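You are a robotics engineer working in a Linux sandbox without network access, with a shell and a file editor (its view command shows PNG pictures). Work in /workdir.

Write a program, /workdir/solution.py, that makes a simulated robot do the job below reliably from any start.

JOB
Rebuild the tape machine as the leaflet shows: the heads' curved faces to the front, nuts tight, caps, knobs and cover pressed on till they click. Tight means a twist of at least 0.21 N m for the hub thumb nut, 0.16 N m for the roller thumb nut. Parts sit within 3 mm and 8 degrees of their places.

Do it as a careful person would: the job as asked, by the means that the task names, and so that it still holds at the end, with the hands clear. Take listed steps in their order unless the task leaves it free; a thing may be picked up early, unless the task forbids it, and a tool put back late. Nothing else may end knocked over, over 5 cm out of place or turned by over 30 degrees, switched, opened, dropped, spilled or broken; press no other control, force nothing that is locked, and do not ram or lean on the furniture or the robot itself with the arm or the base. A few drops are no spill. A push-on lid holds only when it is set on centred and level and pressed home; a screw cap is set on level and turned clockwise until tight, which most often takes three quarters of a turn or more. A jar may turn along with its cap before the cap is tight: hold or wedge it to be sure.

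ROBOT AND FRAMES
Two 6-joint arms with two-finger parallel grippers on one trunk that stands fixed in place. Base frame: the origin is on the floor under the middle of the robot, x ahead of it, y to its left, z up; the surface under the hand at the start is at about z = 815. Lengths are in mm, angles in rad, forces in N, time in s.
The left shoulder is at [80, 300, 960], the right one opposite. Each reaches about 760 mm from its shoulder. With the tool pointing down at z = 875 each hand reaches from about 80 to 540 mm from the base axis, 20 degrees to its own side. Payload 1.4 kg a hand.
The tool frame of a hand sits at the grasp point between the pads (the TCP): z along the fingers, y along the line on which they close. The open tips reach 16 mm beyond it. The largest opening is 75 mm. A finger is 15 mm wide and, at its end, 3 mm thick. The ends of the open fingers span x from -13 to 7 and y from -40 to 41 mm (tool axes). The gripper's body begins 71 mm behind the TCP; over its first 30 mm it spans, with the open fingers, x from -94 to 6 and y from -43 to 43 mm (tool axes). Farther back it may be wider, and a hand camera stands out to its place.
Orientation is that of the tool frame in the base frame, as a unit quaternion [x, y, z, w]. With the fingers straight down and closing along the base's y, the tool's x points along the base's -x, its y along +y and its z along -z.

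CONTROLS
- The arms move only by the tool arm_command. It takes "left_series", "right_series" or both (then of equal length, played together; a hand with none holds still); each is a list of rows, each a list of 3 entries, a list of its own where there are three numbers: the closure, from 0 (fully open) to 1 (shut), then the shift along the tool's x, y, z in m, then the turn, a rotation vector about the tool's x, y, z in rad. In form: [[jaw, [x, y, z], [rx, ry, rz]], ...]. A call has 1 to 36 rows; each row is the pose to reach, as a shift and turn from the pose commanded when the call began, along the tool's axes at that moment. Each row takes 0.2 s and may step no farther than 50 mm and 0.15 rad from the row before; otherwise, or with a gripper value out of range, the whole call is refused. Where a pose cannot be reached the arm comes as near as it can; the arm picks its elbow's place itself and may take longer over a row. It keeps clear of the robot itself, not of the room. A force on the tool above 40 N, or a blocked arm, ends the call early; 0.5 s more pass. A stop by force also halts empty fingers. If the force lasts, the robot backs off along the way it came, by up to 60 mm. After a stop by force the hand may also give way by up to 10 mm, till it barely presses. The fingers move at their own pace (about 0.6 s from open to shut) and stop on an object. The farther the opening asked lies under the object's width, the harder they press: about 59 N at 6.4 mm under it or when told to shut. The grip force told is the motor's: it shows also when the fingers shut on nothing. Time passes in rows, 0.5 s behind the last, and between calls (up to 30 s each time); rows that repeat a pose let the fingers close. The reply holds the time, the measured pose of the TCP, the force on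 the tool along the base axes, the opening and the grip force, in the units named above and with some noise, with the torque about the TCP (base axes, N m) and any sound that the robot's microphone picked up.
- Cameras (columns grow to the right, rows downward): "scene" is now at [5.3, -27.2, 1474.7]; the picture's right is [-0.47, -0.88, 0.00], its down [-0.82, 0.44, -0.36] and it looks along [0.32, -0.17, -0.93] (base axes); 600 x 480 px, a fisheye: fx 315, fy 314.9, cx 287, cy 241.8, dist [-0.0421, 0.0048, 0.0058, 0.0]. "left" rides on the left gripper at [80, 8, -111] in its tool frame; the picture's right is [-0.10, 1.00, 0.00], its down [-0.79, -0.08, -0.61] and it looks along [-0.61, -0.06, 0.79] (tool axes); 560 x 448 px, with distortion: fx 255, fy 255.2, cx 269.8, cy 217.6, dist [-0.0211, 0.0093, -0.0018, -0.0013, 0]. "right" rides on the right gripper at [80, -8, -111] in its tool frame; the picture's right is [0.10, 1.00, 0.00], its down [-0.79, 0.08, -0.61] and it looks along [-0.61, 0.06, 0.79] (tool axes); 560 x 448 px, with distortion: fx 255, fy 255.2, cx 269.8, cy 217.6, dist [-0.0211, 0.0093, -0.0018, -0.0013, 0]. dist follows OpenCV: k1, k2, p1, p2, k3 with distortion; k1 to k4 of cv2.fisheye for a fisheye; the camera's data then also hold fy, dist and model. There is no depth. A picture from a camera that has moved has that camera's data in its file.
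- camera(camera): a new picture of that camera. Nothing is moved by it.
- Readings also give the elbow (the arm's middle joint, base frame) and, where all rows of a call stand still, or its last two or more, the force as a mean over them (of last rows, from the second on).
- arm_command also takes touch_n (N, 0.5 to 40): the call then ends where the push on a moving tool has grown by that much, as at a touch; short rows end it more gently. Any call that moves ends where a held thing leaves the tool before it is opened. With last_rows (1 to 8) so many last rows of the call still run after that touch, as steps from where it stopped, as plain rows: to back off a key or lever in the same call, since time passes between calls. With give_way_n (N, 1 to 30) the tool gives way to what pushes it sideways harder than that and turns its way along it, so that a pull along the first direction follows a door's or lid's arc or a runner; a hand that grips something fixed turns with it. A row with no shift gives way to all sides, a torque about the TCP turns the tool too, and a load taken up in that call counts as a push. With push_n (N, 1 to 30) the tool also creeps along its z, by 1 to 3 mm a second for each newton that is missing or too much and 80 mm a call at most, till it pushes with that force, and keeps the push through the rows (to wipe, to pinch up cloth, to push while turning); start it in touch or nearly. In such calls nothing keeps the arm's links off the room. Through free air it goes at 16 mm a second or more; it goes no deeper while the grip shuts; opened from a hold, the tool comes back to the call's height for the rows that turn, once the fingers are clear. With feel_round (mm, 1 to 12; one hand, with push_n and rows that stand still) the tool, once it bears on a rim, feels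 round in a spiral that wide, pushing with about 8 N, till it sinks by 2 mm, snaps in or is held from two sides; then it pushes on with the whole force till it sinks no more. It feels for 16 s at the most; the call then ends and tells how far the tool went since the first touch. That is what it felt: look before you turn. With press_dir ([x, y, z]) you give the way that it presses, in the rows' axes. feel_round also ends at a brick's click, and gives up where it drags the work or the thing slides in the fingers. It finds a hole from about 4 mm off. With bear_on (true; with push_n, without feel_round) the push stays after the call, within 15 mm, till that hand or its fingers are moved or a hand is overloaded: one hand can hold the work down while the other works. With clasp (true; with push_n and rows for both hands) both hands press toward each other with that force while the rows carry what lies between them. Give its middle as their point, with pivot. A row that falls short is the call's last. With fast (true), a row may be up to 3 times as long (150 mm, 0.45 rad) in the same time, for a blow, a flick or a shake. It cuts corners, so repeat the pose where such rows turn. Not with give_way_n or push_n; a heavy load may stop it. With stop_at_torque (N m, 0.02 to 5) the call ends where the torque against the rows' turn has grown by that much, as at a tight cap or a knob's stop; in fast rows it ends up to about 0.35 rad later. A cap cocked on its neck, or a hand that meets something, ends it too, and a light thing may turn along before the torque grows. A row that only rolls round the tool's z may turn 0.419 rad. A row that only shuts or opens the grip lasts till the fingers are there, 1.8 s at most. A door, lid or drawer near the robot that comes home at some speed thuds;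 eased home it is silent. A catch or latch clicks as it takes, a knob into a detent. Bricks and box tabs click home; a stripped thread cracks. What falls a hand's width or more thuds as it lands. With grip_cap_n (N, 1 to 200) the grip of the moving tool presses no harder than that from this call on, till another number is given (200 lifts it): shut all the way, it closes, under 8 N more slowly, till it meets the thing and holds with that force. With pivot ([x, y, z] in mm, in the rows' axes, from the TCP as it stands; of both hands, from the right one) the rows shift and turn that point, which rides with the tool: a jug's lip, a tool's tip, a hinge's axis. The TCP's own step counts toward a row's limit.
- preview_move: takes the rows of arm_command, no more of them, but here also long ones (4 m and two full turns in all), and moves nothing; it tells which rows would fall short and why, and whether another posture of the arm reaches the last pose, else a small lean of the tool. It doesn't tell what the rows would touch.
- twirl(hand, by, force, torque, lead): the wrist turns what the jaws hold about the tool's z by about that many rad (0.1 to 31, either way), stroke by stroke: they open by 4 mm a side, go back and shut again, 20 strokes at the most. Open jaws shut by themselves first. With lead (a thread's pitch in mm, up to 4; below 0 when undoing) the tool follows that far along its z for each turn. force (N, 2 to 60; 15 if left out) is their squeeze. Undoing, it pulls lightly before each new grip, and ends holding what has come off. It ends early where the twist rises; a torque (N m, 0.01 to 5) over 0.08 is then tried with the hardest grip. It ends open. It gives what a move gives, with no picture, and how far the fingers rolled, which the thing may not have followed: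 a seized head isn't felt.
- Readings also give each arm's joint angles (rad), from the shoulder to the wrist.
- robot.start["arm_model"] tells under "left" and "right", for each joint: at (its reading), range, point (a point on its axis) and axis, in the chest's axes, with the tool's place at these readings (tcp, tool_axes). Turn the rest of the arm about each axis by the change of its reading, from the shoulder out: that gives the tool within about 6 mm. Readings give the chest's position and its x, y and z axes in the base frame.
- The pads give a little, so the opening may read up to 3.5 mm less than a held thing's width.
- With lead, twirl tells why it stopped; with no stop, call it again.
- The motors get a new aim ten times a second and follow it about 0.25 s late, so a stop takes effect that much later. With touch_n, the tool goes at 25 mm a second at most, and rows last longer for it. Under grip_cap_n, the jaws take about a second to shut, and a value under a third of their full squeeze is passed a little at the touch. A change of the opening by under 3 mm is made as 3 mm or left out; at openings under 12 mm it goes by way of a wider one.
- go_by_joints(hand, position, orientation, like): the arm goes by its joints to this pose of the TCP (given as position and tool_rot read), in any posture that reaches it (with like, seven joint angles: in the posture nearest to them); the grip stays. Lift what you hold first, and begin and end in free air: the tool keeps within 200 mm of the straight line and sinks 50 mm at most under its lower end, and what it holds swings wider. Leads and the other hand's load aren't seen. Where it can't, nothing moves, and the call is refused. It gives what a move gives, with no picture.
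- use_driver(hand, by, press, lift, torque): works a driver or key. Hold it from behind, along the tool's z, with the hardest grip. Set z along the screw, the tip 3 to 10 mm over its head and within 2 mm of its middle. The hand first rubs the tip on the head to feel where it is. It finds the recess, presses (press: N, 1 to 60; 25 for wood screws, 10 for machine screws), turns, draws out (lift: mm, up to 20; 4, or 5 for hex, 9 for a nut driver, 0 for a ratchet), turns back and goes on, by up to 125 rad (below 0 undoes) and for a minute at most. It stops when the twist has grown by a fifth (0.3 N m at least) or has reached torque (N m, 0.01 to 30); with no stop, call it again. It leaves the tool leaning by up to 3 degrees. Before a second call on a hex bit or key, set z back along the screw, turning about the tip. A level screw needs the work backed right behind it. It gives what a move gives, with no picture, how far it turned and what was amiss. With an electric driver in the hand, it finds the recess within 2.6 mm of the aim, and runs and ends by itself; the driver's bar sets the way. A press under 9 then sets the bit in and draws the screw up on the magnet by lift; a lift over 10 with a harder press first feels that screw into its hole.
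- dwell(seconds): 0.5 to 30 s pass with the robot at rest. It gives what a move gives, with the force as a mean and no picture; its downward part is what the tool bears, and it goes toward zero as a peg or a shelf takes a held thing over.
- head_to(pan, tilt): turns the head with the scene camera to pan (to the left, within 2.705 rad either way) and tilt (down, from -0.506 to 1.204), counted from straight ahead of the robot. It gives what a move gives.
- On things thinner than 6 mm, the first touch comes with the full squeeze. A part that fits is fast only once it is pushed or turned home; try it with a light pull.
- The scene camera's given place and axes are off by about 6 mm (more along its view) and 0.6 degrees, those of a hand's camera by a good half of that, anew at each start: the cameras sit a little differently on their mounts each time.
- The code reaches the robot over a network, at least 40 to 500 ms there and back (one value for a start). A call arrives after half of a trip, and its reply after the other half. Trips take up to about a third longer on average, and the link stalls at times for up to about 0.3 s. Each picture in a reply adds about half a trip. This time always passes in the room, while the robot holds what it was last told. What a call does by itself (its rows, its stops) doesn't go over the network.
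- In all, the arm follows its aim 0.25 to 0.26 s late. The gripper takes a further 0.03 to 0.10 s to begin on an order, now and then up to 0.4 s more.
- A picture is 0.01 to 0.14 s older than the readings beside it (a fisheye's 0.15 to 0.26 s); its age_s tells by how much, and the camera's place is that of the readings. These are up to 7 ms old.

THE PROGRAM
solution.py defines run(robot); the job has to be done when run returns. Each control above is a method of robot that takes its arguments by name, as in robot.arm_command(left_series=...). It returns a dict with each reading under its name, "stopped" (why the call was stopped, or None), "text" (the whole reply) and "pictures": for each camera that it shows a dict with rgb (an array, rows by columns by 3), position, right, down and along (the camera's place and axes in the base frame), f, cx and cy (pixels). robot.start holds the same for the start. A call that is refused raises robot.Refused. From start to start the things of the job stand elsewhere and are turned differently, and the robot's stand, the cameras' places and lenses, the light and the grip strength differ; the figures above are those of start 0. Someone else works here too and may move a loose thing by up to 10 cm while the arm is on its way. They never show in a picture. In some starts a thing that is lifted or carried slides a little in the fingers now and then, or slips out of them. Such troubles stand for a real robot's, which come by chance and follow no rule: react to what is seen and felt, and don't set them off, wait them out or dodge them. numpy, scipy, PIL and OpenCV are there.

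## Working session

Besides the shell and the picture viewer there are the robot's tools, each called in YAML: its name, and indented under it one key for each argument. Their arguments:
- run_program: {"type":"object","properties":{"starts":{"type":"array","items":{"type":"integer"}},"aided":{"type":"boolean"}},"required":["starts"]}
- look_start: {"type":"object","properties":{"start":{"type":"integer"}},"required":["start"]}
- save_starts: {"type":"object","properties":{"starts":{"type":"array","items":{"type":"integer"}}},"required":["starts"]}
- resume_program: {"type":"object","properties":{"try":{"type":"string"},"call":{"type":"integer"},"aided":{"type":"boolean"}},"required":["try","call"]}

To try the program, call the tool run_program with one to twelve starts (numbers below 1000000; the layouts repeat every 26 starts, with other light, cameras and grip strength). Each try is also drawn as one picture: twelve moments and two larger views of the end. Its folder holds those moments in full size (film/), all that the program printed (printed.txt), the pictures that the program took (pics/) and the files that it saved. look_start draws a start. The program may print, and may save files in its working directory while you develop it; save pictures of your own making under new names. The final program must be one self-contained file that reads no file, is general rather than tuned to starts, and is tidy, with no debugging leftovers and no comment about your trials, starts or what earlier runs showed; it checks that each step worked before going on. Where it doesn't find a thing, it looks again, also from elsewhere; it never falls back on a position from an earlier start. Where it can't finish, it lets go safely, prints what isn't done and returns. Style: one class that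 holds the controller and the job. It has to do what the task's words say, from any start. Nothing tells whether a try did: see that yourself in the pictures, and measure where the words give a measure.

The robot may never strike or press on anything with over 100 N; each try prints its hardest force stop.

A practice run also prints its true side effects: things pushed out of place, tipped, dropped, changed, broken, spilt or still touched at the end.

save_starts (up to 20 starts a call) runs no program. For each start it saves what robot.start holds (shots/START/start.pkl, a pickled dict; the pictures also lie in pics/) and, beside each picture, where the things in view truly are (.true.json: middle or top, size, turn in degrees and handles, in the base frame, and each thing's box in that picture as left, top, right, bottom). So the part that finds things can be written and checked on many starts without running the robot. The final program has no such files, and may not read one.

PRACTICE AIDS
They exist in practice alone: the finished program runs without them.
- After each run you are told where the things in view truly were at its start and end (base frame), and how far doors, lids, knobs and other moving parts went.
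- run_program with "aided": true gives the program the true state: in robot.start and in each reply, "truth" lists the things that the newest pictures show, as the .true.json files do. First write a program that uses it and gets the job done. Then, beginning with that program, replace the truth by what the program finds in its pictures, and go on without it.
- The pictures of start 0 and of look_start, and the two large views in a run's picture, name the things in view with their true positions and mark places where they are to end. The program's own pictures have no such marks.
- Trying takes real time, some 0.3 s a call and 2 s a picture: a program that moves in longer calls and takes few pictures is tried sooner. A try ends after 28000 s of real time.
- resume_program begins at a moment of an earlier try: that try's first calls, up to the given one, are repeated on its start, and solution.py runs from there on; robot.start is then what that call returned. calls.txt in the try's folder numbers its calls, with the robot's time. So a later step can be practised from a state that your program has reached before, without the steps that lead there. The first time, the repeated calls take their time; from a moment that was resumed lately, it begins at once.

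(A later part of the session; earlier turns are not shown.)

```bash
cd /workdir; ls -la dev dev/src; wc -l dev/src/*
```

```text
dev:
total 7096
drwxr-xr-x 4 agent agent    4096 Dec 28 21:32 .
drwxr-xr-x 7 agent agent    4096 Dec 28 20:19 ..
-rw-r--r-- 1 agent agent    7013 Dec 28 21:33 a.txt
-rw-r--r-- 1 agent agent   22093 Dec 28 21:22 aid.py
-rw-r--r-- 1 agent agent    4586 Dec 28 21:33 b.txt
-rw-r--r-- 1 agent agent     454 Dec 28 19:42 build.py
-rw-r--r-- 1 agent agent     198 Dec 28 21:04 c.py
drwxr-xr-x 2 agent agent    4096 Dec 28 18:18 cache
-rw-r--r-- 1 agent agent    1827 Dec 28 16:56 cam.py
-rw-r--r-- 1 agent agent 1249658 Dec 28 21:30 det0.pkl
-rw-r--r-- 1 agent agent 1252473 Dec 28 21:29 det1.pkl
-rw-r--r-- 1 agent agent    1556 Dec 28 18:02 e1.py
-rw-r--r-- 1 agent agent    1317 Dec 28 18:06 e2.py
-rw-r--r-- 1 agent agent    3586 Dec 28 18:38 e3.py
-rw-r--r-- 1 agent agent    1353 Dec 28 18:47 e4.py
-rw-r--r-- 1 agent agent    3596 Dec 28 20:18 e5.py
-rw-r--r-- 1 agent agent    1658 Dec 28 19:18 e6.py
-rw-r--r-- 1 agent agent    3400 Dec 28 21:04 e7.py
-rw-r--r-- 1 agent agent     342 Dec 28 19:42 ed.py
-rw-r--r-- 1 agent agent    1753 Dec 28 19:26 harness.py
-rw-r--r-- 1 agent agent    1739 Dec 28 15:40 kin.py
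-rw-r--r-- 1 agent agent   95360 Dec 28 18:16 layouts.pkl
-rw-r--r-- 1 agent agent    3199 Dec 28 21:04 lib.py
-rw-r--r-- 1 agent agent 2290938 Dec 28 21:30 m.png
-rw-r--r-- 1 agent agent 1610750 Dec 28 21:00 m1.png
-rw-r--r-- 1 agent agent     662 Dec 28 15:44 mont.py
-rwxr-xr-x 1 agent agent     179 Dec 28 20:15 o.sh
-rw-r--r-- 1 agent agent     482 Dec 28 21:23 ov.py
-rw-r--r-- 1 agent agent     623 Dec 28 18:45 show.py
-rw-r--r-- 1 agent agent    1821 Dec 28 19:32 simplan.py
drwxr-xr-x 2 agent agent    4096 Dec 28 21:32 src
-rw-r--r-- 1 agent agent     513 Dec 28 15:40 t1.py
-rw-r--r-- 1 agent agent    1436 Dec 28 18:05 t10.py
-rw-r--r-- 1 agent agent    1834 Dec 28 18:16 t11.py
-rw-r--r-- 1 agent agent     509 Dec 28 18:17 t12.py
-rw-r--r-- 1 agent agent     555 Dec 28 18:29 t13.py
-rw-r--r-- 1 agent agent    1467 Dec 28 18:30 t14.py
-rw-r--r-- 1 agent agent     370 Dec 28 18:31 t15.py
-rw-r--r-- 1 agent agent    2632 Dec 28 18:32 t16.py
-rw-r--r-- 1 agent agent     942 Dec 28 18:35 t17.py
-rw-r--r-- 1 agent agent     508 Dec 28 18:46 t18.py
-rw-r--r-- 1 agent agent    2026 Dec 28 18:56 t19.py
-rw-r--r-- 1 agent agent     527 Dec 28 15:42 t2.py
-rw-r--r-- 1 agent agent    1253 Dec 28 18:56 t20.py
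-rw-r--r-- 1 agent agent    1623 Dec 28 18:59 t21.py
-rw-r--r-- 1 agent agent     745 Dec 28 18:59 t22.py
-rw-r--r-- 1 agent agent    1710 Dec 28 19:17 t23.py
-rw-r--r-- 1 agent agent     753 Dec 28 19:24 t24.py
-rw-r--r-- 1 agent agent    1169 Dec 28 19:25 t25.py
-rw-r--r-- 1 agent agent     818 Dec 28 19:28 t26.py
-rw-r--r-- 1 agent agent    2282 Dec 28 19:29 t27.py
-rw-r--r-- 1 agent agent     865 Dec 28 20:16 t28.py
-rw-r--r-- 1 agent agent     677 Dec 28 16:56 t3.py
-rw-r--r-- 1 agent agent     271 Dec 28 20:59 t30.py
-rw-r--r-- 1 agent agent     712 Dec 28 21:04 t31.py
-rw-r--r-- 1 agent agent     515 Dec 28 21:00 t32.py
-rw-r--r-- 1 agent agent    5809 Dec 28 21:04 t33.py
-rw-r--r-- 1 agent agent    2335 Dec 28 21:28 t34.py
-rw-r--r-- 1 agent agent    1278 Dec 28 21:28 t35.py
-rw-r--r-- 1 agent agent     713 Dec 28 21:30 t36.py
-rw-r--r-- 1 agent agent    2024 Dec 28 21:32 t37.py
-rw-r--r-- 1 agent agent    1039 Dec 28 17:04 t4.py
-rw-r--r-- 1 agent agent    1624 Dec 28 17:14 t5.py
-rw-r--r-- 1 agent agent    2064 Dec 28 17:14 t6.py
-rw-r--r-- 1 agent agent    1857 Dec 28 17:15 t7.py
-rw-r--r-- 1 agent agent     515 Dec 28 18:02 t8.py
-rw-r--r-- 1 agent agent    1110 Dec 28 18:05 t9.py
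-rw-r--r-- 1 agent agent  449258 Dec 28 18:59 tones.pkl
-rw-r--r-- 1 agent agent    5134 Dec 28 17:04 track.py
-rw-r--r-- 1 agent agent    1132 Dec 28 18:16 truth.py
-rw-r--r-- 1 agent agent    1493 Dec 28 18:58 views.py

dev/src:
total 108
drwxr-xr-x 2 agent agent  4096 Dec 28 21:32 .
drwxr-xr-x 4 agent agent  4096 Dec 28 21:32 ..
-rw-r--r-- 1 agent agent  7907 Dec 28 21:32 10_head.py
-rw-r--r-- 1 agent agent  6207 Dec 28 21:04 20_geom.py
-rw-r--r-- 1 agent agent  9815 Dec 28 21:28 30_cam.py
-rw-r--r-- 1 agent agent 11234 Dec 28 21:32 40_models.py
-rw-r--r-- 1 agent agent 10420 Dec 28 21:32 45_find.py
-rw-r--r-- 1 agent agent 13248 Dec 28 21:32 50_class.py
-rw-r--r-- 1 agent agent  7289 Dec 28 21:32 55_see.py
-rw-r--r-- 1 agent agent 10819 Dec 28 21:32 60_plan.py
-rw-r--r-- 1 agent agent 11852 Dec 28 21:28 70_act.py
  115 dev/src/10_head.py
  149 dev/src/20_geom.py
  170 dev/src/30_cam.py
  215 dev/src/40_models.py
  178 dev/src/45_find.py
  225 dev/src/50_class.py
  114 dev/src/55_see.py
  169 dev/src/60_plan.py
  212 dev/src/70_act.py
 1547 total
```

```bash
cd /workdir/dev; cat src/10_head* src/20_geom* src/30_cam*
```

```text
"""Rebuild the tape machine as its leaflet shows.

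Everything is worked out in the deck's frame: origin in the middle of the top panel, x to the back, y to the left,
z up, lengths in mm.  The cameras find their own poses from the deck's edges; those poses calibrate the arms, and the
same pictures tell where a part stands or how it sits in the fingers.
"""
from types import SimpleNamespace as Record

import cv2
import numpy as np
from scipy.ndimage import gaussian_filter, gaussian_filter1d
from scipy.spatial.transform import Rotation

HANDS = ("left", "right")
UP = np.array([0.0, 0.0, 1.0])

# The machine.
PANEL_HEIGHT = 815.0
TABLE = -75.0
DECK_HALF = np.array([125.0, 200.0])
DECK_CORNERS = np.array([(x, y, 0.0) for x in (-125, 0, 125) for y in (-200, 0, 200)])
SPINDLES, GUIDES, SHAFTS = ((55, 115), (55, -115)), ((-45, 155), (-45, -155)), ((-98, 125), (-98, 70))
CAPSTAN, PINCH_POST = (-28, -88), (-66, -94)
POSTS = [  # places, radius, height
    (SPINDLES, 4, 50), (GUIDES, 4, 30), (SHAFTS, 3, 15), ([CAPSTAN], 4, 26), ([PINCH_POST], 4, 32),
    ([(-40, y) for y in (-40, -28, -6, 6, 28, 40)], 2.5, 13)]


def round_kind(name, paints, fit, *outline, grip=None, floor=0.0, torque=0.0):
    """A turned part.  Its outline runs from foot to top, as (radius, height, 1 where a crease shows)."""
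    radius, height = np.max(outline, 0)[:2]
    profile = np.array([(0, 0, 0), *outline, (outline[-1][0], height - 3, 0) if outline[-1][0] < 5 else (0, height, 0)], float)
    return Record(name=name, paints=paints, fit=fit, profile=profile, box=None, radius=float(radius), height=float(height),
                  grip=grip or 2.0 * radius, floor=floor, torque=torque)


def box_kind(name, paints, fit, deep, wide, height):
    return Record(name=name, paints=paints, fit=fit, box=(deep, wide), radius=np.hypot(deep, wide), height=height, floor=0.0)


# Its parts.  A head has its curved face toward its own -x.
KINDS = {kind.name: kind for kind in (
    box_kind("erase head", ("red", "red shade", "steel"), "loose", 11.5, 12, 23),
    box_kind("record head", ("blue", "blue shade", "steel"), "loose", 11.5, 12, 23),
    box_kind("playback head", ("green", "green shade", "steel"), "loose", 11.5, 12, 23),
    box_kind("head cover", ("cream", "cream shade", "cream"), "click", 20.5, 53.5, 34),
    round_kind("pinch roller", ("black", "black shade", "steel"), "loose",
               (16, 0, 0), (18, 2, 0), (18, 18, 0), (16, 20, 0), (9.3, 20, 1), (4.2, 20, 1)),
    round_kind("capstan sleeve", ("brass", "brass shade"), "loose",
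               (7.6, 0, 0), (8, 0.4, 0), (8, 23.6, 0), (7.6, 24, 0), (4.05, 24, 1)),
    round_kind("roller thumb nut", ("brass", "brass shade"), "screw",
               (8, 0, 0), (8, 4.5, 0), (12.6, 4.5, 0), (13, 4.9, 0), (13, 14.8, 0), (11.8, 16, 0), (4.05, 16, 1), torque=0.16),
    round_kind("guide roller", ("white", "white shade"), "loose",
               (14, 0, 0), (14, 4, 1), (12.35, 5.5, 0), (12.35, 14.5, 0), (14, 16, 0), (14, 20, 1), (4.1, 20, 1)),
    round_kind("roller cap", ("yellow", "yellow shade"), "click", (9.7, 0, 0), (10, 0.3, 0), (10, 12.5, 0), (8.8, 14, 0)),
    round_kind("reel table", ("black", "steel shade"), "loose",
               (27, 0, 0), (28, 1, 0), (28, 12.3, 0), (25.8, 12.3, 1), (25.8, 14, 0)),
    round_kind("hub adaptor", ("orange", "orange shade"), "loose",
               (24, 0, 0), (24, 3.5, 1), (19, 3.5, 1), (19, 22.6, 1), (16, 26, 1), (4.05, 26, 1), grip=38.0, floor=4.0),
    round_kind("hub thumb nut", ("black", "black shade"), "screw",
               (9, 0, 0), (9, 4.6, 0), (15.5, 4.6, 0), (16, 5.1, 0), (16, 14.5, 0), (14.5, 16, 0), (4.1, 16, 1), torque=0.21),
    round_kind("level knob", ("steel", "black shade"), "click", (11.5, 0, 0), (12, 0.5, 0), (12, 17.5, 0), (10.55, 20, 1)))}
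PAINTS = {  # brightness, redness and greenness against the table's, and the spread of each
    "black": (-0.9, 0.48, -0.04, 0.35, 0.12, 0.04), "black shade": (-1.25, 0.15, -0.03, 0.45, 0.2, 0.04),
    "blue": (0, -0.25, -0.07, 0.2, 0.15, 0.04), "blue shade": (-0.9, -0.5, -0.05, 0.3, 0.2, 0.04),
    "brass": (-0.16, 1.3, 0.12, 0.3, 0.4, 0.1), "brass shade": (-0.75, 0.8, 0.14, 0.3, 0.45, 0.1),
    "cream": (0.6, 0.57, -0.02, 0.15, 0.08, 0.03), "cream shade": (0.03, 0.57, -0.01, 0.3, 0.12, 0.03),
    "green": (-0.1, 0.33, 0.36, 0.2, 0.12, 0.12), "green shade": (-0.9, 0, 0.3, 0.3, 0.2, 0.12),
    "orange": (0.04, 1.55, 0.04, 0.2, 0.35, 0.06), "orange shade": (-0.5, 1.9, 0.03, 0.3, 0.4, 0.08),
    "red": (-0.13, 1.3, -0.41, 0.2, 0.3, 0.12), "red shade": (-0.85, 1.05, -0.48, 0.3, 0.35, 0.15),
    "steel": (0.2, 0.49, -0.04, 0.28, 0.12, 0.03), "steel shade": (-0.45, 0.15, -0.03, 0.35, 0.2, 0.03),
    "white": (0.58, 0.43, -0.05, 0.15, 0.08, 0.03), "white shade": (0.2, 0.43, -0.05, 0.3, 0.1, 0.03),
    "yellow": (0.25, 1.2, 0.23, 0.15, 0.35, 0.08), "yellow shade": (-0.15, 1.25, 0.26, 0.25, 0.4, 0.1)}
BARE_TABLE, ANY_PAINT = (-0.05, 0, 0, 0.2, 0.05, 0.02), (-0.2, 0.5, 0, 0.7, 0.6, 0.15)
LEAFLET_STEPS = [  # what goes where, and at which height its foot comes to rest
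    [("erase head", (-43, 34), 4), ("record head", (-43, 0), 4), ("playback head", (-43, -34), 4)],
    [("pinch roller", PINCH_POST, 0), ("capstan sleeve", CAPSTAN, 0)],
    [("roller thumb nut", PINCH_POST, 20)],
    [("head cover", (-40, 0), 0)],
    *([(name, place, height) for place in places] for name, places, height in (
        ("guide roller", GUIDES, 0), ("roller cap", GUIDES, 20), ("reel table", SPINDLES, 0),
        ("hub adaptor", SPINDLES, 14), ("hub thumb nut", SPINDLES, 40), ("level knob", SHAFTS, 0)))]

# The arms.
FULL_OPENING = 75.0
BODY = [[0, 0, 0, 155, 426, 0, 800, 855], [66, 300, 0, 0, 0, 49, 855, 1010], [66, -300, 0, 0, 0, 49, 855, 1010]]
BODY_GUARDS = np.array([(84, 0, -123, 23), (-50, 0, -140, 39)] + [   # balls on the hand that the robot keeps off its body
    (x, side * y, z, radius) for side in (1, -1) for x, y, z, radius in ((-3, 37, 0, 23), (-5, 49, -54, 26), (-83, 49, -61, 25))])
CAMERA_MOUNTS = {"left": (80.2, 8.2, -110.2, -0.4958, -0.5474, 1.6025),
                 "right": (80.2, -8.2, -110.2, -0.5332, -0.4838, 1.4165)}
ARM_ERRORS = np.r_[[12.0] * 3, [0.03] * 3,               # shoulder's place and turn
                   [0.03] * 6,                           # joint zeros
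                   [0.006] * 4,                          # sag under the arm's weight
                   [2.5] * 3, [0.005] * 3,               # camera on its mount
                   [0.7] * 3]                            # link lengths
HEADINGS = np.arange(-24, 24) * np.pi / 24
PITCHES = np.arange(-6, 11) / 10
STYLES = sorted((  # ways to grip: leaning sideways, off the middle, high up, with little room round the part, coming in aslant
    Record(lean=lean, shift=shift, shallow=shallow, spare=spare, slant=slant,
           cost=12 * abs(lean) + 3.5 * abs(shift) ** 1.5 + 3 * shallow + (spare < 10) + 0.5 * slant)
    for lean in (0, 0.1, -0.1, 0.2, -0.2, 0.3, -0.3, 0.42, -0.42) for shift in (0, 0.5, -0.5, 1, -1) for shallow in (False, True)
    for spare, slant in ((14, 0), (7, 0), (7, 0.8))), key=lambda style: style.cost)
STRAIGHTEST_ELBOW = 0.25
JOINT_STIFFNESS = np.array([80.0, 80.0, 80.0, 10.0, 10.0, 10.0])   # N m per rad
DITHER = np.array([0.005, 0.009, -0.011, 0.008, 0.006, 0.006])
CLIMB_STEPS = np.array([(7 * np.cos(slope) * np.cos(way), 7 * np.cos(slope) * np.sin(way), 7 * np.sin(slope), *turn)
                        for turn in [(0, 0, 0), *np.eye(3) * 0.04, *np.eye(3) * -0.04]
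                        for slope, count in ((np.pi / 2, 1), (0.9, 8), (0.05, 8)) for way in np.arange(count) * np.pi / 4])
SEARCH_SPOTS = np.stack(np.meshgrid(*[np.linspace(-8, 8, 65)] * 2, indexing="ij"), -1)
NEIGHBOURS = np.array([(x, y, 0.0) for x in (0, -1, 1) for y in (0, -1, 1)])
SIZE_DOUBT = 0.008
LEAST_GAP = 1.5
RELAY_COST = 6.0
JOINT_PLAY = np.array([0.0012, 0.0008, 0.0008, 0.0015, 0.0015, 0.002])


# ---------------------------------------------------------------------------------------------------------- geometry

def unit(v):
    return v / (np.linalg.norm(v, axis=-1, keepdims=True) + 1e-12)


def wrap(angle):
    return (angle + np.pi) % (2 * np.pi) - np.pi


def vectors(*coordinates):
    return np.stack(np.broadcast_arrays(*coordinates), -1).astype(float)


def about(axis, angle):
    """Rotation matrices about the x (0), y (1) or z (2) axis."""
    angle = np.asarray(angle, float)
    matrix = np.zeros(angle.shape + (3, 3))
    i, j = (axis + 1) % 3, (axis + 2) % 3
    matrix[..., axis, axis] = 1
    matrix[..., i, i] = matrix[..., j, j] = np.cos(angle)
    matrix[..., j, i], matrix[..., i, j] = np.sin(angle), -np.sin(angle)
    return matrix


def pose(place=(0, 0, 0), axes=np.eye(3)):
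    place, axes = np.asarray(place, float), np.asarray(axes, float)
    matrix = np.zeros(np.broadcast_shapes(place.shape[:-1], axes.shape[:-2]) + (4, 4))
    matrix[..., :3, :3], matrix[..., :3, 3], matrix[..., 3, 3] = axes, place, 1
    return matrix


def inverse(frame):
    axes = np.swapaxes(frame[..., :3, :3], -1, -2)
    return pose(-(axes @ frame[..., :3, 3:])[..., 0], axes)


def carried(frame, points):
    """Points given in a frame, in the coordinates that the frame itself is given in."""
    return points @ np.swapaxes(frame[..., :3, :3], -1, -2) + frame[..., None, :3, 3]


def raised(frame, height):
    return pose(np.multiply.outer(height, UP)) @ frame


def from_twist(twist):
    twist = np.asarray(twist, float)
    axes = Rotation.from_rotvec(twist[..., 3:].reshape(-1, 3)).as_matrix()
    return pose(twist[..., :3], axes.reshape(twist.shape[:-1] + (3, 3)))


def to_twist(frame):
    turn = Rotation.from_matrix(frame[..., :3, :3].reshape(-1, 3, 3)).as_rotvec() if frame.size else np.zeros(0)
    return np.concatenate([frame[..., :3, 3], turn.reshape(frame.shape[:-2] + (3,))], -1)


def between(first, last, shares):
    """Poses on the straight way from one pose to another."""
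    return first @ from_twist(np.multiply.outer(shares, to_twist(inverse(first) @ last)))


def tool_axes(heading, pitch):
    """Fingers down, then tipped by pitch toward heading; they close on a level line."""
    return about(2, heading) @ about(1, np.pi - np.asarray(pitch))


def heading_of(frame):
    return np.arctan2(frame[..., 1, 0], frame[..., 0, 0])


def circle(count):
    angle = np.arange(count) * 2 * np.pi / count
    return vectors(np.cos(angle), np.sin(angle), 0)


# -------------------------------------------------------------------------------------------------------- kinematics
# An arm's angles are: swing, shoulder, elbow, wrist pitch, wrist yaw, roll.

def arm_frames(arm, angles, stretch=np.zeros(3)):
    """The tool's pose, and the places of shoulder, elbow and the two wrist joints, in the base frame."""
    swing = about(2, angles[..., 0])
    slopes = np.cumsum(angles[..., 1:4], -1)
    joints = [arm.foot + swing[..., 0] * arm.shoulder]
    for i, sense in enumerate((1, 1, -1)):
        link = swing @ about(1, slopes[..., i])
        joints.append(joints[-1] + link[..., 2] * sense * (arm.links[i] + stretch[..., i, None]))
    axes = link @ about(0, angles[..., 4]) @ about(2, angles[..., 5]) @ about(1, np.pi)
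    return pose(joints[-1] + axes @ arm.hand_offset, axes), np.stack(joints, -2)


def arm_angles(arm, tool):
    """The angles that bring the tool to a pose, or as near as the stretched arm gets."""
    wrist = tool[..., :3, 3] - tool[..., :3, :3] @ arm.hand_offset - arm.foot
    swing = np.arctan2(wrist[..., 1], wrist[..., 0])
    axes = about(2, -swing) @ tool[..., :3, :3] @ about(1, np.pi)
    slope = np.arctan2(axes[..., 0, 2], axes[..., 2, 2])
    upper, fore, last = arm.links
    out = np.hypot(wrist[..., 0], wrist[..., 1]) - arm.shoulder + last * np.sin(slope)
    high = wrist[..., 2] + last * np.cos(slope)
    elbow = np.arccos(np.clip((out ** 2 + high ** 2 - upper ** 2 - fore ** 2) / (2 * upper * fore), -1, 1))
    shoulder = np.arctan2(out, high) - np.arctan2(fore * np.sin(elbow), upper + fore * np.cos(elbow))
    return np.stack([swing, shoulder, elbow, slope - shoulder - elbow, -np.arcsin(np.clip(axes[..., 1, 2], -1, 1)),
                     np.arctan2(axes[..., 1, 0], axes[..., 1, 1])], -1)


def angle_errors(angles, errors):
    """How far the joints truly stand from their readings: zero offsets, and sag by the levers of the arm's weight."""
    upper, fore, wrist = np.moveaxis(np.sin(np.cumsum(angles[..., 1:4], -1)), -1, 0)
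    at_wrist = -2.0 * wrist
    at_elbow = at_wrist + 4.5 * fore
    at_yaw = -np.sin(angles[..., 4]) * np.sqrt(1 - wrist ** 2)
    return errors[..., 6:12] + vectors(0, errors[..., 12] * 0.4 * (at_elbow + 8 * upper - 8),
                                       errors[..., 13] * 0.6 * (at_elbow - 4), errors[..., 14] * at_wrist,
                                       errors[..., 15] * at_yaw, 0)


def arm_base(arm, errors):
    return arm.base @ pose(arm.foot) @ from_twist(errors[..., :6]) @ pose(-arm.foot)


def true_tool(arm, angles, errors=None):
    """The tool's pose in the deck's frame when the joints read these angles."""
    errors = arm.errors if errors is None else errors
    return arm_base(arm, errors) @ arm_frames(arm, angles + angle_errors(angles, errors), errors[..., 22:25])[0]


def true_mount(arm, errors):
    return pose(errors[..., :3]) @ arm.mount @ from_twist(errors * (0, 0, 0, 1, 1, 1))


def angles_for(arm, tool):
    """The joint readings at which the tool truly has this pose."""
    model = Record(**{**vars(arm), "links": arm.links + arm.errors[22:25]})
    true = arm_angles(model, inverse(arm_base(arm, arm.errors)) @ tool)
    return true - angle_errors(true - angle_errors(true, arm.errors), arm.errors)


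def joint_room(arm, angles):
    """How far the nearest joint is from the end of its range."""
    return np.minimum(angles - arm.limits[0], arm.limits[1] - angles).min(-1)



def body_room(arm, angles):
    """How far the hand is from where the robot would hold it off its own body."""
    guards = carried(arm_frames(arm, angles)[0], BODY_GUARDS[:, :3])
    return (distances(guards, BODY, 70) - BODY_GUARDS[:, 3]).min(-1)

# ----------------------------------------------------------------------------------------------------------- cameras

def pixels(view, points):
    """Where points given in the camera's own frame appear in its picture."""
    x, y, z = np.moveaxis(points, -1, 0)
    k = view.distortion
    if view.fisheye:
        radius = np.hypot(x, y) + 1e-9
        angle = np.arctan2(radius, z)
        scale = angle * np.polyval([k[3], k[2], k[1], k[0], 1], angle ** 2) / radius
        return np.stack([x * scale, y * scale], -1) * view.focal + view.centre
    depth = np.maximum(z, np.hypot(x, y) / 3 + 1e-9)
    x, y = x / depth, y / depth
    r2 = x * x + y * y
    scale = 1 + r2 * (k[0] + r2 * (k[1] + r2 * k[4]))
    return np.stack([x * scale + 2 * k[2] * x * y + k[3] * (r2 + 2 * x * x),
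                     y * scale + 2 * k[3] * x * y + k[2] * (r2 + 2 * y * y)], -1) * view.focal + view.centre


def project(view, points):
    return pixels(view, (points - view.pose[:3, 3]) @ view.pose[:3, :3])


def sample(image, spots):
    flat = spots.reshape(-1, 2).astype(np.float32)
    rows = np.resize(flat, (len(flat) // 512 + 1, 512, 2))
    values = cv2.remap(image, rows, None, cv2.INTER_LINEAR, borderMode=cv2.BORDER_CONSTANT)
    return values.reshape(-1, *image.shape[2:])[:len(flat)].reshape(spots.shape[:-1] + image.shape[2:])


def in_sight(view, points, hidden=None):
    spots = np.round(project(view, points)).astype(int)
    rows, columns = view.image.shape[:2]
    inside = (spots > 3).all(-1) & (spots < (columns - 4, rows - 4)).all(-1)
    hidden = view.hidden if hidden is None else hidden
    return inside & (hidden[np.clip(spots[..., 1], 0, rows - 1), np.clip(spots[..., 0], 0, columns - 1)] == 0)


def outlines(view, bodies, margin=0):
    """A mask of what convex bodies, each given by its corners, cover in the picture."""
    mask = np.zeros(view.image.shape[:2], np.uint8)
    for corners in bodies:
        if ((corners - view.pose[:3, 3]) @ view.pose[:3, 2]).max() > 0:
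            hull = cv2.convexHull(np.round(project(view, corners) * 8).astype(np.int32))
            cv2.fillConvexPoly(mask, hull, 1, shift=3)
    return cv2.dilate(mask, cv2.getStructuringElement(cv2.MORPH_ELLIPSE, (2 * margin + 1,) * 2))


def plan_grid(low, high, step, height):
    return vectors(np.arange(low[0], high[0], step)[:, None], np.arange(low[1], high[1], step)[None], height)


# ------------------------------------------------------------------------------------------------------ edge fitting
# An edge sample is a row of: place (3), direction along the edge (3), direction to its outer side (3), the weights of
# red, green and blue in what rises toward that side (3; all 0: any change of colour), and 1 for a thin dark line.

def edge_samples(places, along, outward, colour=(0, 0, 0), line=0):
    columns = [np.broadcast_to(np.asarray(c, float), np.shape(places)) for c in (places, along, outward, colour)]
    return np.column_stack(columns + [np.full(len(places), line)])


def straight_edge(first, last, count, outward, colour=(0, 0, 0)):
    first, last = np.array(first, float), np.array(last, float)
    return edge_samples(first + np.outer((np.arange(count) + 0.5) / count, last - first), unit(last - first),
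                        outward, colour)


def deck_edges(eye):
    """The edges of the deck that are seen from a place."""
    red, blue, grey, cool = (1, 0, 0), (0, 0, 1), np.array([0.3, 0.5, 0.2]), (-1, 0, 1)
    edges = [straight_edge((124.3, -182, 0), (124.3, 182, 0), 60, (-1, 0, 0), red),
             straight_edge((-124.7, -182, 0), (-124.7, 182, 0), 60, (1, 0, 0), red)]
    blocks = [(-40.1, 0, 16.93, 49.94, 0, 3.56, blue)]
    for side in (1, -1):
        blocks += [(59.9, side * 29.94, 17.24, 27.27, 0, 3.69, grey), (59.96, side * 29.94, 15.15, 25.2, 2.71, 2.71, -grey)]
        for y, near, far, count, sense, colour in ((187.52, 0, 1.44, 40, -1, blue), (199.64, 1.44, TABLE + 5, 20, 1, cool)):
            z = near if side * eye[1] < y else far
            edges.append(straight_edge((-120, side * y, z), (120, side * y, z), count, (0, side * sense, 0), colour))
        ring = circle(40)
        edges.append(edge_samples(ring * 35.83 + (55, side * 115, 0), np.cross(ring, UP), ring, grey, 1))
    for x, y, deep, wide, foot, top, colour in blocks:
        for side in (1, -1):
            z = foot if side * (eye[0] - x) > deep else top
            edges.append(straight_edge((x + side * deep, y - wide + 2.5, z), (x + side * deep, y + wide - 2.5, z),
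                                       int(wide / 2.4), (side, 0, 0), colour))
            z = foot if side * (eye[1] - y) > wide else top
            edges.append(straight_edge((x - deep + 2.5, y + side * wide, z), (x + deep - 2.5, y + side * wide, z),
                                       int(deep / 2.1), (0, side, 0), colour))
    return np.vstack(edges)


def edges_in_picture(view, edges, frame):
    """The samples' pixels and outward normals, for edges given in a frame."""
    spots, ahead, outside = (project(view, carried(frame, edges[:, :3] + step))
                             for step in (0, 0.3 * edges[:, 3:6], 0.3 * edges[:, 6:9]))
    normals = unit(ahead - spots)[:, ::-1] * (-1, 1)
    return spots, normals * np.where(((outside - spots) * normals).sum(1) < 0, -1, 1)[:, None]


def seek_edges(view, edges, spots, normals, reach):
    """Along each normal: how far off the edge lies, in pixels, and how strong it is."""
    steps = np.arange(-reach - 3, reach + 3.01, 0.5)
    lines = spots[:, None] + steps[:, None] * normals[:, None]
    across = (normals[:, ::-1] * (-1, 1))[:, None]
    profile = sum(sample(view.image, lines + k * across) for k in (-1, 0, 1)) / 3
    level = gaussian_filter1d(profile.mean(2), 5, axis=1) + 15
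    slope = gaussian_filter1d(profile, 1.4, axis=1, order=1) * 6
    colour = edges[:, None, 9:12]
    response = np.where(colour.any(2), (slope * colour).sum(2), np.sqrt((slope ** 2).mean(2)))
    groove = gaussian_filter1d((profile * colour).sum(2), 1.6, axis=1, order=2) * 60
    response, steps = (np.where(edges[:, 12:] > 0, groove, response) / level)[:, 5:-5], steps[6:-6]
    before, here, after = response[:, :-2], response[:, 1:-1], response[:, 2:]
    peak = (here >= before) & (here > after)
    best = np.argmax(np.where(peak, np.minimum(here, 0.5) * np.exp(-(steps / reach) ** 2), -1), 1)
    before, here, after, peak = (a[np.arange(len(best)), best] for a in (before, here, after, peak))
    return steps[best] + 0.25 * np.clip((before - after) / np.minimum(before - 2 * here + after, -1e-6), -1, 1), here * peak


def fit_edges(view, edges_for, frame_for, spread, start=None, hidden=None, reaches=(8, 5, 3, 2)):
    """Fit parameters, expected at 0 with a covariance of spread, so that a body's edges lie on those in the picture.

    frame_for gives the body's pose for parameters; edges_for gives its edges for the camera's place in its frame.
    """
    prior = np.linalg.inv(spread)
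    values = np.zeros(len(prior)) if start is None else np.array(start, float)
    nudges = np.sqrt(np.diag(spread)) * 1e-3
    fit = Record(values=values, spread=spread, hits=0, seen=0, share=0.0, information=0 * prior)
    for reach in reaches:
        frame = frame_for(values)
        edges = edges_for((inverse(frame) @ view.pose)[:3, 3])
        edges = edges[in_sight(view, carried(frame, edges[:, :3]), hidden)]
        if len(edges) < 8:
            return fit
        spots, normals = edges_in_picture(view, edges, frame)
        offsets, strengths = seek_edges(view, edges, spots, normals, reach)
        found = spots + offsets[:, None] * normals
        for _ in range(4):
            trials = values + np.vstack([0 * nudges, np.diag(nudges)])
            misses = ((found - project(view, carried(frame_for(trials), edges[:, :3]))) * normals).sum(-1)
            slopes = (misses[0] - misses[1:]) / nudges[:, None]
            weights = (strengths > 0.1) / (1 + (misses[0] / max(0.6, reach / 2 - 0.5)) ** 2) ** 2 / 0.6 ** 2
            information = (slopes * weights) @ slopes.T
            values = values + np.linalg.solve(information + prior, slopes @ (weights * misses[0]) - prior @ values)
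    hits = int(((np.abs(misses[0]) < 1) & (strengths > 0.1)).sum())
    return Record(values=values, spread=np.linalg.inv(information + prior), hits=hits, seen=len(edges),
                  share=hits / len(edges), information=information)


def search_edges(view, edges, frame_for, spread):
    """A first guess for fit_edges when the body may be far from where it is expected."""
    edges = edges[(edges[:, 12] == 0) & in_sight(view, carried(frame_for(np.zeros(len(spread))), edges[:, :3]), 0 * view.hidden)]
    best = np.zeros((1, len(spread)))
    if len(edges) < 8:
        return best[0]
    edges = edges[::1 + len(edges) // 200]
    normals = edges_in_picture(view, edges, frame_for(best[0]))[1]
    random = np.random.default_rng(0)
    for blur, scale, count, kept in ((4, 1.1, 4000, 30), (3, 0.4, 2500, 15), (2, 0.2, 1500, 5), (1.3, 0.08, 800, 1)):
        image = cv2.GaussianBlur(view.image, (0, 0), blur)
        gain = (view.hidden == 0)[..., None] * blur * 0.3 / (image.mean(2, keepdims=True) + 15)
        trials = best[random.integers(len(best), size=count)]
        trials = trials + scale * random.normal(size=trials.shape) @ np.linalg.cholesky(spread).T
        spots = project(view, carried(frame_for(trials), edges[:, :3]))
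        right, down = ((sample((cv2.Sobel(image, -1, *order) * gain).astype(np.float32), spots) * edges[:, 9:12]).sum(2)
                       for order in ((1, 0), (0, 1)))
        match = right * normals[:, 0] + down * normals[:, 1] - 1.5 * np.abs(right * normals[:, 1] - down * normals[:, 0])
        best = trials[np.argsort(-np.clip(match, 0, 0.6).sum(1))[:kept]]
    return best[0]
```

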